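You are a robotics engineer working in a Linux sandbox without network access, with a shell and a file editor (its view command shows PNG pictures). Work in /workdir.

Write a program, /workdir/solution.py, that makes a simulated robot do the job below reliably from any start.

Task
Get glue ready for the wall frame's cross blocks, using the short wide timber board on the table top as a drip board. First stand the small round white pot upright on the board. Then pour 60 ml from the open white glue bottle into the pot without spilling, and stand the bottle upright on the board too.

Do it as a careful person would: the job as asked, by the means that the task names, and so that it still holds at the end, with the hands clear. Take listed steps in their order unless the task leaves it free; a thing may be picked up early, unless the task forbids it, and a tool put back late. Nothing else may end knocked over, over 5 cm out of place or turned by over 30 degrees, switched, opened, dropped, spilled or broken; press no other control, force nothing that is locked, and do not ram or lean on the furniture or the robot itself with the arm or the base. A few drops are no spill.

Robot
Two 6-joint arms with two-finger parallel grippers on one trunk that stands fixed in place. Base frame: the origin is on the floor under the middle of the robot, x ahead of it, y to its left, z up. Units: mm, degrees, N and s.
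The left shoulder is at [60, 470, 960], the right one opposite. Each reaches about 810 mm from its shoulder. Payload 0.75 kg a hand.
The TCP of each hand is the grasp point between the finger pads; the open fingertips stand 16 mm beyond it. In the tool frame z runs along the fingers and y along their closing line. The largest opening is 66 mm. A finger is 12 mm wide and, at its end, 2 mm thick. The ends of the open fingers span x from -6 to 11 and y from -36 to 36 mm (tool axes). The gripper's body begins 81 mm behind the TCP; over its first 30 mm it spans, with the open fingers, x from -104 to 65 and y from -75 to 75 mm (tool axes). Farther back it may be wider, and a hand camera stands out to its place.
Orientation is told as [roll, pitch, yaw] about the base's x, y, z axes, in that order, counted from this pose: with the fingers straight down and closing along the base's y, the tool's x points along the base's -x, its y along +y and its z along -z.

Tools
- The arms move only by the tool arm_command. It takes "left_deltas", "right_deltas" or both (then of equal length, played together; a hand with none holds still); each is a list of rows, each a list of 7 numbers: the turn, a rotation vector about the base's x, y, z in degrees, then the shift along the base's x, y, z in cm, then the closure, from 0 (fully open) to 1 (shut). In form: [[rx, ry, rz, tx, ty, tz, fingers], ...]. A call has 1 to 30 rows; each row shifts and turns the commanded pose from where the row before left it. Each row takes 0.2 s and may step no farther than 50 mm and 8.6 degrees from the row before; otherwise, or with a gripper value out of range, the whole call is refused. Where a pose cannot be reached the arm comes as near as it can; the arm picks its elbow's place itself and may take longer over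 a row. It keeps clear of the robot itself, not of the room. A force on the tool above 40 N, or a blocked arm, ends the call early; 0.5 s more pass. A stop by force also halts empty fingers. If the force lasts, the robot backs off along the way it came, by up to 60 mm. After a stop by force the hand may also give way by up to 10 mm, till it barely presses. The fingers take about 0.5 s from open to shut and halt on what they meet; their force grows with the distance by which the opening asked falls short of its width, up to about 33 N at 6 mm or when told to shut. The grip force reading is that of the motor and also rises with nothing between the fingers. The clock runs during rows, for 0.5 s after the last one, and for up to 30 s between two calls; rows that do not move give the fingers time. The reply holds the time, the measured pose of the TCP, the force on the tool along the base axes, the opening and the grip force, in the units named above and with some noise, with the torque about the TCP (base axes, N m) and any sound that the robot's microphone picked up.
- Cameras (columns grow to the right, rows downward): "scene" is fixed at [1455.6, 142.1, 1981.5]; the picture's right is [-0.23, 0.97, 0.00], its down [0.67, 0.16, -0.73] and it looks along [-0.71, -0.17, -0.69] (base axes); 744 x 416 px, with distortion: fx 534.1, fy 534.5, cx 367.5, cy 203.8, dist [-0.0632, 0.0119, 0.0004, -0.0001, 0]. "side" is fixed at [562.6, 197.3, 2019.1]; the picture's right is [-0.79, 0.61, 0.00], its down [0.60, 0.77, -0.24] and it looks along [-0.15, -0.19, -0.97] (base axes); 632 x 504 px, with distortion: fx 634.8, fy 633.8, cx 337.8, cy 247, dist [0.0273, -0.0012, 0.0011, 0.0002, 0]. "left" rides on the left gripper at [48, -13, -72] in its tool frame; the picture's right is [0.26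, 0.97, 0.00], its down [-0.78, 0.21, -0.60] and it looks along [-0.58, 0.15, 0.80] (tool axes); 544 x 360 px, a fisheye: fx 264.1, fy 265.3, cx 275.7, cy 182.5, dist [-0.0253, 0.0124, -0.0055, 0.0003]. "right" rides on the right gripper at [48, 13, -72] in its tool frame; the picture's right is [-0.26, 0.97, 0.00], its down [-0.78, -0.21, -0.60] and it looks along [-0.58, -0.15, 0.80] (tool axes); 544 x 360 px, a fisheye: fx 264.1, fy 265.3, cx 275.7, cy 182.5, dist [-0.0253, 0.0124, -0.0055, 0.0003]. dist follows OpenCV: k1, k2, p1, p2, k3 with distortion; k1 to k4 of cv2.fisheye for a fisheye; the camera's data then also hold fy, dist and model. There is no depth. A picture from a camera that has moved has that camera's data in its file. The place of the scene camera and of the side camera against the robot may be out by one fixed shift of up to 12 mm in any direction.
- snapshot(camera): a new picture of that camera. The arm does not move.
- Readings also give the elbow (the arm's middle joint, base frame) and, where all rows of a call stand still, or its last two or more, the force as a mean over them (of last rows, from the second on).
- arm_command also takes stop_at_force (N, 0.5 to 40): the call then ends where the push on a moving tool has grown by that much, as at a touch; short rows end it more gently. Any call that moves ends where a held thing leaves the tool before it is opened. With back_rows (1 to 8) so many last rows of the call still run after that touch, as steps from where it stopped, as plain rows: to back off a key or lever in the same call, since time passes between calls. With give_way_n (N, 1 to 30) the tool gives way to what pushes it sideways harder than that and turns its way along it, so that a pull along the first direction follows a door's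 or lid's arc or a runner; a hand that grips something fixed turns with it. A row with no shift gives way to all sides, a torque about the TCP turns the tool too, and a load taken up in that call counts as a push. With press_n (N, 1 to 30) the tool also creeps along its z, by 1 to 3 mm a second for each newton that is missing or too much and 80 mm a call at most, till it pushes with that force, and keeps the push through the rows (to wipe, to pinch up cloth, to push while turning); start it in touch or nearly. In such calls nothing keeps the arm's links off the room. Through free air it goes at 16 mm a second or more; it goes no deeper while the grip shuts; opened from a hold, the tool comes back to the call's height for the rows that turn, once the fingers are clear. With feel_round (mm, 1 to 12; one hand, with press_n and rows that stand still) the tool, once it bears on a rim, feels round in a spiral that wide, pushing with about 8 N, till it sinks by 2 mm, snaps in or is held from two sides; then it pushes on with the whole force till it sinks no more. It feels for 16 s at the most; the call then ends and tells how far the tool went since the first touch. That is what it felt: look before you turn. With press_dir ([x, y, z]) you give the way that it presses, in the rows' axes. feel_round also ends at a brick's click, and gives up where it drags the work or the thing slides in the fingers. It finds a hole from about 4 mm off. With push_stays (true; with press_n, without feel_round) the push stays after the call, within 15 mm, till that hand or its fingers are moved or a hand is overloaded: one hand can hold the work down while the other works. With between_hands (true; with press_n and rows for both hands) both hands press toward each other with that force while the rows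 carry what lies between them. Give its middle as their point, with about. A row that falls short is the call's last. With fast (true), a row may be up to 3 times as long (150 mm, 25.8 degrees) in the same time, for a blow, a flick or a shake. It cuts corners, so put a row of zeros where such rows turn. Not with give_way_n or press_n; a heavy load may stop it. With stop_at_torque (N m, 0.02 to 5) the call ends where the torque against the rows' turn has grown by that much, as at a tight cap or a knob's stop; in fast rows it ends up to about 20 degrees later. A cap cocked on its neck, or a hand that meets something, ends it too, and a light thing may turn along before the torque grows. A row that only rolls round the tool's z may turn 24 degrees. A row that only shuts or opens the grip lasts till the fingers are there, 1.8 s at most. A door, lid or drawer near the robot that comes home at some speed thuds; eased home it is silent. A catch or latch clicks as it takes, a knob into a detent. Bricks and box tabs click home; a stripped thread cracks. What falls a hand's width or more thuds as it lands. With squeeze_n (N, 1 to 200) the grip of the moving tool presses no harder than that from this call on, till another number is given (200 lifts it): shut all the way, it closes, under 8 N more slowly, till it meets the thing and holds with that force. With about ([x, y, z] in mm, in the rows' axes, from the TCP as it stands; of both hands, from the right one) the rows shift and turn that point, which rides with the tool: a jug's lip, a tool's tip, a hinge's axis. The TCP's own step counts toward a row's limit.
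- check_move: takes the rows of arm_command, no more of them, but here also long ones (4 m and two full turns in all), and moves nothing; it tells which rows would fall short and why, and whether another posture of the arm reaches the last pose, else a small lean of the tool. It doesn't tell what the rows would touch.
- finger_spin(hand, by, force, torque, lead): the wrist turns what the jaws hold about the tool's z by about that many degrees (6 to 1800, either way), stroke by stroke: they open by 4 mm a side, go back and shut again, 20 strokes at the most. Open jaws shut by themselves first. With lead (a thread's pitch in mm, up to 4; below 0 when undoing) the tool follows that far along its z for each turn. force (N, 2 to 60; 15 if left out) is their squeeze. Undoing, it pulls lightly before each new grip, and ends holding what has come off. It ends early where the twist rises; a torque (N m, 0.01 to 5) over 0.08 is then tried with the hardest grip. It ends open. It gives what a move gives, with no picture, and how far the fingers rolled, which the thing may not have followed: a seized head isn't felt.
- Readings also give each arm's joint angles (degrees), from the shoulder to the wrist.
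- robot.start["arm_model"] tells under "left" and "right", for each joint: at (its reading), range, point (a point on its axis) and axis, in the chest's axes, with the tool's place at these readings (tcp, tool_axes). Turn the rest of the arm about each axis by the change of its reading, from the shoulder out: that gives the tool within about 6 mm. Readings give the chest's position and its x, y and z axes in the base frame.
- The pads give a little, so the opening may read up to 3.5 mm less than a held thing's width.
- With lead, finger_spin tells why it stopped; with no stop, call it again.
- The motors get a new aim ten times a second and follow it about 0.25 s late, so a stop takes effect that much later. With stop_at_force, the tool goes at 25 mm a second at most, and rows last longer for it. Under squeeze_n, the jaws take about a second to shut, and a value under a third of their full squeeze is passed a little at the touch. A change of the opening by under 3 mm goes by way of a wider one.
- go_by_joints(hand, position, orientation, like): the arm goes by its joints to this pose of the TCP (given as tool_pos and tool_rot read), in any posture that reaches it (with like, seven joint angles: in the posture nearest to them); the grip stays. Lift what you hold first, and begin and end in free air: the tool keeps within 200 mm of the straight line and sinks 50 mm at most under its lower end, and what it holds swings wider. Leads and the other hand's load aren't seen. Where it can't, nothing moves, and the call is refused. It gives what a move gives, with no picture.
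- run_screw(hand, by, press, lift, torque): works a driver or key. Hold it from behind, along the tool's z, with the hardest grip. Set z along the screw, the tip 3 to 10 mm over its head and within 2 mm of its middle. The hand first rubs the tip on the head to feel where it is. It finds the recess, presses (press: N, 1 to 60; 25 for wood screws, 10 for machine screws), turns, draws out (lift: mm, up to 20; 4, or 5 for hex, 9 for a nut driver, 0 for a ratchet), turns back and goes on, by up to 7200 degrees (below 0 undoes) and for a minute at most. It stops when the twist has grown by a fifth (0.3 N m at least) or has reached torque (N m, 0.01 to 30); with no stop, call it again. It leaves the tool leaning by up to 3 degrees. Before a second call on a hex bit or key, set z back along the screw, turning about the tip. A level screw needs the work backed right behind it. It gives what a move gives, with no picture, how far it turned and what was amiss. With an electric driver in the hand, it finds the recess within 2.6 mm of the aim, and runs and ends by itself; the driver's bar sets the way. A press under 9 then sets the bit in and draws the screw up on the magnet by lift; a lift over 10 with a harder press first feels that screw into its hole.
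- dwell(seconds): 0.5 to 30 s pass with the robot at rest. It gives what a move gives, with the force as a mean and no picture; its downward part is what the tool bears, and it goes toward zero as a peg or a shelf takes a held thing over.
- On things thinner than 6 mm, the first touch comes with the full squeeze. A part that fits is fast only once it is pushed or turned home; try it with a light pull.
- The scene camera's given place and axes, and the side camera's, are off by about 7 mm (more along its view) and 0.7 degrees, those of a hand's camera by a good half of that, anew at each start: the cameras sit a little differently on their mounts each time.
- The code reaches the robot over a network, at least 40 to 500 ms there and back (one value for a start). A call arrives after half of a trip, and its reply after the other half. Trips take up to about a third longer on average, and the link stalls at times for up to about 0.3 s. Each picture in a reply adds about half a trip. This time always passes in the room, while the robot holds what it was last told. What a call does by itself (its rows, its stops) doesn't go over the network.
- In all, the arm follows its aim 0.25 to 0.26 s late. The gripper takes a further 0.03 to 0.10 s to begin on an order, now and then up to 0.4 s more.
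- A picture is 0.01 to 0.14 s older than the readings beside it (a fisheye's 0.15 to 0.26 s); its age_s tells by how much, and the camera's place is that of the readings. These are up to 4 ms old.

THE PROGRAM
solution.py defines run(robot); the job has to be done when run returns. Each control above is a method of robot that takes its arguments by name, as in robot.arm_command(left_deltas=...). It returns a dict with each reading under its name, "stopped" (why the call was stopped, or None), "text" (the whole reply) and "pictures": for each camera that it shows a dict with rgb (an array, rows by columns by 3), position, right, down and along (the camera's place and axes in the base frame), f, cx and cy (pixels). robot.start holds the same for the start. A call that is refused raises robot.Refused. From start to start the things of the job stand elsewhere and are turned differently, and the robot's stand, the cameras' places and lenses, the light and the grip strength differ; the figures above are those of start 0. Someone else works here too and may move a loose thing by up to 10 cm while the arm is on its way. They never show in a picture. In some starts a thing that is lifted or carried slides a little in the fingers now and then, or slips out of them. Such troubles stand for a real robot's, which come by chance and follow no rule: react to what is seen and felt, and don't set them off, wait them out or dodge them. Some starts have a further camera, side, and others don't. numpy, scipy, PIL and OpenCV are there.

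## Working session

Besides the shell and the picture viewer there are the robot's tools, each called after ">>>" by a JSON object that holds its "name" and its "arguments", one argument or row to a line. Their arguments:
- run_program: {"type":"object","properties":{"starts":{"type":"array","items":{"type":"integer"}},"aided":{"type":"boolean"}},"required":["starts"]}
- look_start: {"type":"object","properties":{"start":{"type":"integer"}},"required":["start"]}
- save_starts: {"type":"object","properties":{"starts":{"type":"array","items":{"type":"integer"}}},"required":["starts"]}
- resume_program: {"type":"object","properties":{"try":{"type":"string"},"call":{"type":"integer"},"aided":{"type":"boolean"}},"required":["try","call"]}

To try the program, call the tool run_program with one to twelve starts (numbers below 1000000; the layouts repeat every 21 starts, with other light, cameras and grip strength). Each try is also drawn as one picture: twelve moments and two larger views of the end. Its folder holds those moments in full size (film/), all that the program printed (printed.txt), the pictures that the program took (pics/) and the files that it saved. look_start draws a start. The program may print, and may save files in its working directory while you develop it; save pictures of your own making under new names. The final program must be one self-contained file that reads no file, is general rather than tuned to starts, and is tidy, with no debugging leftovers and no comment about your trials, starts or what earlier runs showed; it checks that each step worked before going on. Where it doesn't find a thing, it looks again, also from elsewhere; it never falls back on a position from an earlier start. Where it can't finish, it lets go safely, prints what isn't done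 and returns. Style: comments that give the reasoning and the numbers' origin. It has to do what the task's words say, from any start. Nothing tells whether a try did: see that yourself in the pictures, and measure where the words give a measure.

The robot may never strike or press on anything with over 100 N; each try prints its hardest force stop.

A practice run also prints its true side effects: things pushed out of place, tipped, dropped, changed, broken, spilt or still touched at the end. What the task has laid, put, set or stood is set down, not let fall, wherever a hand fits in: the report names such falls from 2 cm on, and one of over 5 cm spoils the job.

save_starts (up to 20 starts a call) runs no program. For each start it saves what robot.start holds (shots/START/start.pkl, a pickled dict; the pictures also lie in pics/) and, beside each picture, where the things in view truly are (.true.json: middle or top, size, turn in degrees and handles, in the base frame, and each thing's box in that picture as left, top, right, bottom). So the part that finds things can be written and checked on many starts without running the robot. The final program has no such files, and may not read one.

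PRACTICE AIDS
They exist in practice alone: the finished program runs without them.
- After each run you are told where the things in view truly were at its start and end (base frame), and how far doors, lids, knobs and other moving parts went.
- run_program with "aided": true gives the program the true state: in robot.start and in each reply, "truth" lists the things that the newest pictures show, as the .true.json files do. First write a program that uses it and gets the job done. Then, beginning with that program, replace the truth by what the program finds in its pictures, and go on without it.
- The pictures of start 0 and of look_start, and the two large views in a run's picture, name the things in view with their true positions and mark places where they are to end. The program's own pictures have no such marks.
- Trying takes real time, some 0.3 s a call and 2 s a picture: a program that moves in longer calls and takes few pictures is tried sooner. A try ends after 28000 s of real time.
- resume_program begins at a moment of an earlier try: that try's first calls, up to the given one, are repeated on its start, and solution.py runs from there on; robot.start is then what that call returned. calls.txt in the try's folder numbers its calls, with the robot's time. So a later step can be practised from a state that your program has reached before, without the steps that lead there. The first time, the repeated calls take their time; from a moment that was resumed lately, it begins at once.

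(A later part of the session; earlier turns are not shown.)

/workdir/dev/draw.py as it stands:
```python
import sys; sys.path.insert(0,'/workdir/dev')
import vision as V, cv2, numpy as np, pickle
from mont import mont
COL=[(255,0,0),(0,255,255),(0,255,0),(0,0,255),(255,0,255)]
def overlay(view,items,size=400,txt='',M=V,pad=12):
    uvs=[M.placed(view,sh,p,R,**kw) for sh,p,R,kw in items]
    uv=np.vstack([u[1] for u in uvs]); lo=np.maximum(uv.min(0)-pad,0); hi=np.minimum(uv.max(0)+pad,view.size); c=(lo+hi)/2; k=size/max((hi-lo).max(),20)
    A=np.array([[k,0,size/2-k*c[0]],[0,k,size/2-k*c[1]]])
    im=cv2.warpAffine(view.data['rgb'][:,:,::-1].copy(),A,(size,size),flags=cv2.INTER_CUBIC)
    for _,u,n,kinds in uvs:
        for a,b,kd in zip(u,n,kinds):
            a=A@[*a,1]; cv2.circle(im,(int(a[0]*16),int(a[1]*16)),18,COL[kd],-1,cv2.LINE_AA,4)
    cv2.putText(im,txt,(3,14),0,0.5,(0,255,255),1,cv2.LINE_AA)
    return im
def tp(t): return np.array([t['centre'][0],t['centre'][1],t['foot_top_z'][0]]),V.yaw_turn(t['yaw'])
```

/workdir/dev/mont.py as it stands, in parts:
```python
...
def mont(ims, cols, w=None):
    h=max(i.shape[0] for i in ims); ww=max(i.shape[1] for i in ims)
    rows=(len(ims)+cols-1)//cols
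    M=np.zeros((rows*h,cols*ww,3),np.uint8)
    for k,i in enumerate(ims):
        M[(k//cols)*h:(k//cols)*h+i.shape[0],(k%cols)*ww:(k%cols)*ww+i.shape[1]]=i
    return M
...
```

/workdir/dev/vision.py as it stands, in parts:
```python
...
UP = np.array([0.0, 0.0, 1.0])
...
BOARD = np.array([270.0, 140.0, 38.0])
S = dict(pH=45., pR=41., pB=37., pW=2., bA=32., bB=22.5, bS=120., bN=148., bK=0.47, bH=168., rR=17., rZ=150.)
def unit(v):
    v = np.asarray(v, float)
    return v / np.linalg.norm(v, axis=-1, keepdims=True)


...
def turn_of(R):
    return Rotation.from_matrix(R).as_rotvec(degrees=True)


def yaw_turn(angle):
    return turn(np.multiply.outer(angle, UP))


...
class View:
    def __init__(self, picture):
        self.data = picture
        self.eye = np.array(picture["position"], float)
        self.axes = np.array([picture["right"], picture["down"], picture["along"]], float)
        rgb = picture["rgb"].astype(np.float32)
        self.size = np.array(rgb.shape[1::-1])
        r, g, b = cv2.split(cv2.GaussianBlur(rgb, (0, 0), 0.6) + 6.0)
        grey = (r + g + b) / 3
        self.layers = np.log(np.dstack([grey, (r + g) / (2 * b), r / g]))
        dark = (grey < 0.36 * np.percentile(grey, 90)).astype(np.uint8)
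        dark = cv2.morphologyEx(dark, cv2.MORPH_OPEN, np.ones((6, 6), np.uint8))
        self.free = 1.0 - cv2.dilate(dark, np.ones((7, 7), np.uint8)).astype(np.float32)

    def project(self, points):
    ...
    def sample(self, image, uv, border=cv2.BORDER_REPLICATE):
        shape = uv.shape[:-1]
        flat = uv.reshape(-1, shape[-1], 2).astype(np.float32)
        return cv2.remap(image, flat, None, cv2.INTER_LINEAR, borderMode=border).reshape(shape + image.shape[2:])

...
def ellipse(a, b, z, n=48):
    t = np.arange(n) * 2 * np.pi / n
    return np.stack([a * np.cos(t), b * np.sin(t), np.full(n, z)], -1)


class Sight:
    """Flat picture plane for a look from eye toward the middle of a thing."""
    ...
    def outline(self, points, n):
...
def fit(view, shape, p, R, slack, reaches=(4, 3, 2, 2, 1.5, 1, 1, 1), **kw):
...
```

```bash
cd /workdir; cat dev/mont.py dev/showlog.py dev/pp.sh dev/list.py dev/reach.py dev/mv2.py; ls shots/0 shots/0/pics; cat shots/0/pics/*scene*.true.json; python3 dev/list.py | head -45
```

```text
import cv2, numpy as np, sys
def mont(ims, cols, w=None):
    h=max(i.shape[0] for i in ims); ww=max(i.shape[1] for i in ims)
    rows=(len(ims)+cols-1)//cols
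    M=np.zeros((rows*h,cols*ww,3),np.uint8)
    for k,i in enumerate(ims):
        M[(k//cols)*h:(k//cols)*h+i.shape[0],(k%cols)*ww:(k%cols)*ww+i.shape[1]]=i
    return M
if __name__=='__main__':
    import pickle
    for part in range(4):
        ims=[]
        for i in range(part*6,part*6+6):
            s=pickle.load(open(f'shots/{i}/start.pkl','rb'))
            im=s['pictures']['scene']['rgb'][:,:,::-1].copy(); cv2.putText(im,str(i),(5,25),0,0.9,(0,255,255),2); ims.append(im)
        cv2.imwrite(f'dev/m{part}.png',mont(ims,2))
import pickle,sys,cv2,numpy as np
sys.path.insert(0,'/workdir/dev')
from mont import mont
L=pickle.load(open(sys.argv[1]+'/log.pkl','rb'))
sel=eval(sys.argv[2]) if len(sys.argv)>2 else range(len(L))
sc=float(sys.argv[3]) if len(sys.argv)>3 else 1
cols=int(sys.argv[4]) if len(sys.argv)>4 else 3
ims=[]
for i in sel:
    e=L[i]; im=e['pic']['rgb'][:,:,::-1].copy()
    k=544/im.shape[1]*sc
    im=cv2.resize(im,None,fx=k,fy=k,interpolation=cv2.INTER_CUBIC if k>1 else cv2.INTER_AREA)
    cv2.putText(im,f"{i} {e['cam']} {e['tag']}",(5,18),0,0.55,(0,255,255),2); ims.append(im)
cv2.imwrite('/workdir/dev/v.png',mont(ims,cols))
sed -e "s/'name': //g; s/'size': \[[^]]*\], //g; s/'centre': //g; s/'//g; s/foot_top_z/z/g; s/\.0\([],]\)/\1/g" $1/printed.txt | cut -c1-${2:-200}
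import pickle,json,glob
import numpy as np, cv2
for i in range(40):
    s=pickle.load(open(f'shots/{i}/start.pkl','rb'))
    th={}
    for f in glob.glob(f'shots/{i}/pics/*.true.json'):
        for t in json.load(open(f))['things']: th[t['name']]=t
    print(i,[k for k in ('side',) if k in s['pictures']], s['pictures']['scene']['position'], s['pictures']['scene']['rgb'].shape, s['left_tool_pos'], s['right_tool_pos'])
    for n,t in th.items(): print('    ',n,t['centre'],t['size'],t['yaw'],t['tilt'],t['foot_top_z'], {k:v for k,v in t.items() if k not in ('name','centre','size','yaw','tilt','foot_top_z','box')})
import json,glob,numpy as np
for i in range(21):
    th={}
    for f in glob.glob(f'shots/{i}/pics/*.true.json'):
        for t in json.load(open(f))['things']: th[t['name']]=t
    P=np.array(th['glue pot']['centre'][:2]);B=np.array(th['glue bottle']['centre'][:2]);D=np.array(th['dusty timber offcut']['centre'][:2]);a=np.radians(th['dusty timber offcut']['yaw'])
    L=np.array([60,470]);R=np.array([60,-470])
    u=np.array([np.cos(a),np.sin(a)]);v=np.array([-u[1],u[0]])
    G=np.array([D+x*u+y*v for x in np.linspace(-85,85,35) for y in (-20,-10,0,10,20)])
    dr=np.linalg.norm(G-R,axis=1);dl=np.linalg.norm(G-L,axis=1)
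    k=np.argmin(np.maximum(dr,dl-50))
    rad=np.degrees(np.arctan2(*(B-L)[::-1])); off=(th['glue bottle']['yaw']-rad+90)%180-90
    G2=np.array([D+x*u+y*v for x in np.linspace(-100,100,41) for y in (-30,-15,0,15,30)]); G2=G2[np.linalg.norm(G2-G[k],axis=1)>110]
    print(i,'pot R %.0f'%np.linalg.norm(P-R),'| place R %.0f L %.0f'%(dr[k],dl[k]),G[k].round(),'| bottle L %.0f R %.0f off %.0f'%(np.linalg.norm(B-L),np.linalg.norm(B-R),off),'| bottle place L %.0f'%np.linalg.norm(G2-L,axis=1).min(), 'bottle-board gap %.0f'%np.linalg.norm(np.maximum(np.abs([(B-D)@u,(B-D)@v])-[135,70],0)),'pot gap %.0f'%np.linalg.norm(np.maximum(np.abs([(P-D)@u,(P-D)@v])-[135,70],0)))
import sys; sys.path.insert(0,'dev')
from lib import *
np.set_printoptions(precision=2,suppress=True,linewidth=200)
for run in sys.argv[1:]:
  M=pickle.load(open(run+'/mv.pkl','rb')); prev={}; rows=[]
  for h,(c,C),r in M:
    q=np.array(r[h+'_joint angles']); p=np.array(r[h+'_tool_pos']); R=rpy2R(r[h+'_tool_rot']); f=np.sign(q[5])
    qc=ik(h,c,C,f); qm=ik(h,p,R,f); k=[0,1,3,4,5,6]
    if h in prev: rows.append((h,(qm-prev[h])[k],(qc-qm)[k],30<r[h+'_gripper_width']<50 and r[h+'_finger_force']>5))
    prev[h]=qm
  for h in prev:
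   for load in (False,True):
    out=''
    for j in range(6):
        for s in (1,-1):
            v=[o[j] for hh,d,o,l in rows if hh==h and l==load and d[j]*s>0.7]
            out+=' %5.2f(%.2f)'%(np.median(v),np.std(v)) if v else '     -      '
        out+=' |'
    print(run[-8:],h[0],int(load),out)
shots/0:
pics
start.pkl

shots/0/pics:
000_left.json
000_left.png
000_left.true.json
000_right.json
000_right.png
000_right.true.json
000_scene.json
000_scene.png
000_scene.true.json
000_side.json
000_side.png
000_side.true.json
{"time_s": 0.0, "things": [{"name": "glue pot", "centre": [571.0, -217.0, 923.0], "size": [84.0, 82.0, 45.0], "yaw": -109.0, "tilt": 0, "foot_top_z": [900.0, 945.0], "box": [293, 234, 325, 267]}, {"name": "dusty timber offcut", "centre": [592.0, 133.0, 919.0], "size": [270.0, 140.0, 38.0], "yaw": 16.0, "tilt": 0, "foot_top_z": [900.0, 938.0], "box": [407, 237, 480, 332]}, {"name": "glue bottle", "centre": [527.0, 301.0, 984.0], "size": [64.0, 45.0, 168.0], "yaw": 109.0, "tilt": 0, "foot_top_z": [900.0, 1068.0], "box": [495, 231, 528, 284]}]}0 ['side'] [1455.6  142.1 1981.5] (416, 744, 3) [260.2, 129.2, 1152.0] [266.1, -643.4, 1144.7]
     glue pot [571.0, -217.0, 923.0] [84.0, 82.0, 45.0] -109.0 0 [900.0, 945.0] {}
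     dusty timber offcut [592.0, 133.0, 919.0] [270.0, 140.0, 38.0] 16.0 0 [900.0, 938.0] {}
     glue bottle [527.0, 301.0, 984.0] [64.0, 45.0, 168.0] 109.0 0 [900.0, 1068.0] {}
1 ['side'] [1365.8 -267.8 1656.3] (416, 744, 3) [300.7, 470.3, 1157.9] [221.5, -685.1, 1146.5]
     glue pot [628.0, -324.0, 923.0] [84.0, 82.0, 45.0] 37.0 0 [900.0, 945.0] {}
     dusty timber offcut [568.0, -49.0, 919.0] [270.0, 140.0, 38.0] -20.0 0 [900.0, 938.0] {}
     glue bottle [527.0, 220.0, 984.0] [64.0, 45.0, 168.0] -114.0 0 [900.0, 1068.0] {}
2 ['side'] [ 198.1 -821.2 1746.3] (416, 744, 3) [267.3, 113.2, 1150.9] [267.9, -640.1, 1148.2]
     glue pot [588.0, -177.0, 923.0] [84.0, 82.0, 45.0] -85.0 0 [900.0, 945.0] {}
     dusty timber offcut [527.0, 65.0, 919.0] [270.0, 140.0, 38.0] 98.0 0 [900.0, 938.0] {}
     glue bottle [593.0, 402.0, 984.0] [64.0, 45.0, 168.0] -72.0 0 [900.0, 1068.0] {}
3 ['side'] [ 854.3 -930.4 1760.5] (416, 744, 3) [279.8, 78.9, 1150.6] [280.0, -217.6, 1152.5]
     glue pot [535.0, -322.0, 923.0] [84.0, 82.0, 45.0] -22.0 0 [900.0, 945.0] {}
     dusty timber offcut [556.0, -82.0, 919.0] [270.0, 140.0, 38.0] 1.0 0 [900.0, 938.0] {}
     glue bottle [591.0, 192.0, 984.0] [64.0, 45.0, 168.0] -28.0 0 [900.0, 1068.0] {}
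4 ['side'] [  563.  -1036.7  1577.2] (416, 744, 3) [273.6, 97.0, 1151.0] [244.8, -665.6, 1147.4]
     glue pot [595.0, -335.0, 923.0] [84.0, 82.0, 45.0] -48.0 0 [900.0, 945.0] {}
     dusty timber offcut [595.0, 101.0, 919.0] [270.0, 140.0, 38.0] -163.0 0 [900.0, 938.0] {}
     glue bottle [615.0, 271.0, 984.0] [64.0, 45.0, 168.0] -170.0 0 [900.0, 1068.0] {}
5 ['side'] [1693.1 -227.3 2318.1] (416, 744, 3) [255.6, 137.7, 1151.8] [268.1, -641.7, 1144.3]
     glue pot [693.0, -114.0, 923.0] [84.0, 82.0, 45.0] -175.0 0 [900.0, 945.0] {}
     dusty timber offcut [540.0, 72.0, 919.0] [270.0, 140.0, 38.0] -90.0 0 [900.0, 938.0] {}
     glue bottle [571.0, 257.0, 984.0] [64.0, 45.0, 168.0] -83.0 0 [900.0, 1068.0] {}
6 ['side'] [1063.2   83.4 1799.3] (416, 744, 3) [300.6, 469.7, 1158.1] [302.8, -288.8, 1152.9]
     glue pot [536.0, -396.0, 923.0] [84.0, 82.0, 45.0] 151.0 0 [900.0, 945.0] {}
     dusty timber offcut [463.0, -222.0, 919.0] [270.0, 140.0, 38.0] 3.0 0 [900.0, 938.0] {}
     glue bottle [523.0, 10.0, 984.0] [64.0, 45.0, 168.0] 130.0 0 [900.0, 1068.0] {}
     glue bottle cap [550.0, -100.0, 908.0] [34.0, 34.0, 16.0] -90.0 0 [900.0, 916.0] {}
7 ['side'] [1189.9   55.5 1481. ] (416, 744, 3) [280.7, 74.6, 1151.0] [298.5, -190.3, 1152.3]
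     glue pot [510.0, -261.0, 923.0] [84.0, 82.0, 45.0] 148.0 0 [900.0, 945.0] {}
     dusty timber offcut [568.0, -67.0, 919.0] [270.0, 140.0, 38.0] -155.0 0 [900.0, 938.0] {}
     glue bottle [584.0, 279.0, 984.0] [64.0, 45.0, 168.0] -62.0 0 [900.0, 1068.0] {}
8 ['side'] [1101.4  298.1 1590.9] (416, 744, 3) [268.1, 112.2, 1151.4] [239.5, -670.5, 1145.9]
     glue pot [624.0, -229.0, 923.0] [84.0, 82.0, 45.0] -114.0 0 [900.0, 945.0] {}
     dusty timber offcut [540.0, -19.0, 919.0] [270.0, 140.0, 38.0] -90.0 0 [900.0, 938.0] {}
     glue bottle [579.0, 229.0, 984.0] [64.0, 45.0, 168.0] 81.0 0 [900.0, 1068.0] {}
9 ['side'] [1210.1 -407.5 1880.7] (416, 744, 3) [300.8, 470.3, 1171.5] [234.0, -676.4, 1166.9]
     glue pot [670.0, -285.0, 923.0] [84.0, 82.0, 45.0] -16.0 0 [900.0, 945.0] {}
     dusty timber offcut [670.0, -62.0, 919.0] [270.0, 140.0, 38.0] 21.0 0 [900.0, 938.0] {}
     glue bottle [617.0, 288.0, 984.0] [64.0, 45.0, 168.0] -153.0 0 [900.0, 1068.0] {}
10 ['side'] [ 671.3 -898.2 1761.1] (416, 744, 3) [269.4, 108.1, 1151.1] [247.0, -663.9, 1147.0]
     glue pot [599.0, -259.0, 923.0] [84.0, 82.0, 45.0] -3.0 0 [900.0, 945.0] {}
     dusty timber offcut [645.0, 58.0, 919.0] [270.0, 140.0, 38.0] -169.0 0 [900.0, 938.0] {}
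     glue bottle [590.0, 232.0, 984.0] [64.0, 45.0, 168.0] 28.0 0 [900.0, 1068.0] {}
```

View /workdir/dev/m0.png

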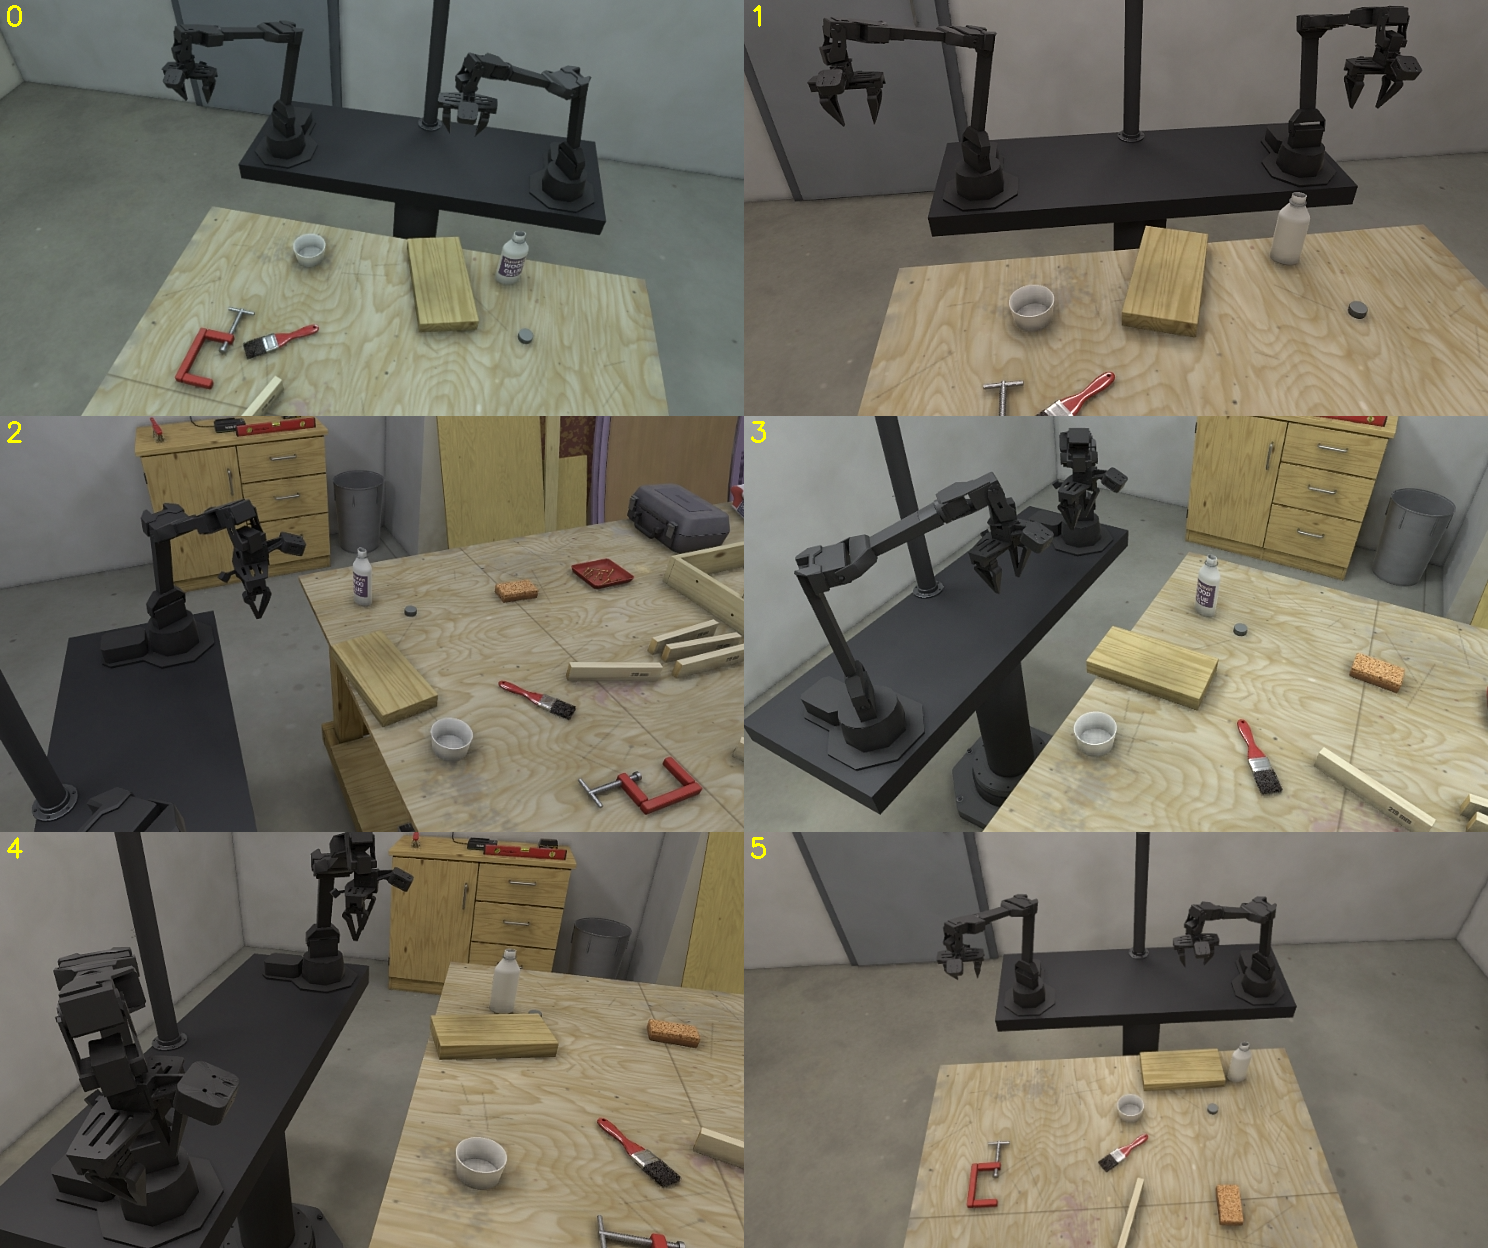

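```bash
cd /workdir; cat > dev/lay.py <<'E'
from draw import *
import json,glob
def truth(i):
    th={}
    for f in glob.glob(f'shots/{i}/pics/*.true.json'):
        for t in json.load(open(f))['things']: th[t['name']]=t
    return th
def start(i): return pickle.load(open(f'shots/{i}/start.pkl','rb'))
if __name__=='__main__':
  ims=[]
  X,Y=np.meshgrid(np.arange(340,900,3.),np.arange(600,-600,-3.),indexing='ij')
  G=np.stack([X,Y,X*0+938],-1)[::-1]
  for i in eval(sys.argv[1]):
    s=start(i)
    for c in ('scene','side'):
        v=V.View(s['pictures'][c]); uv=v.project(G); L=v.sample(v.layers,uv); L-=np.median(L.reshape(-1,3),0)
        if c=='scene': ims.append(v.sample(s['pictures'][c]['rgb'][:,:,::-1].copy(),uv))
        for k,g in ((1,300),(2,1200))[:2 if c=='scene' else 1]: ims.append(cv2.cvtColor(np.clip(128+g*L[...,k],0,255).astype(np.uint8),8))
  cv2.imwrite('dev/v.png',mont(ims,4))
E
python3 dev/lay.py "[0,1,2,3,4,5,6]"
```

```text
(no output)
```

View /workdir/dev/v.png

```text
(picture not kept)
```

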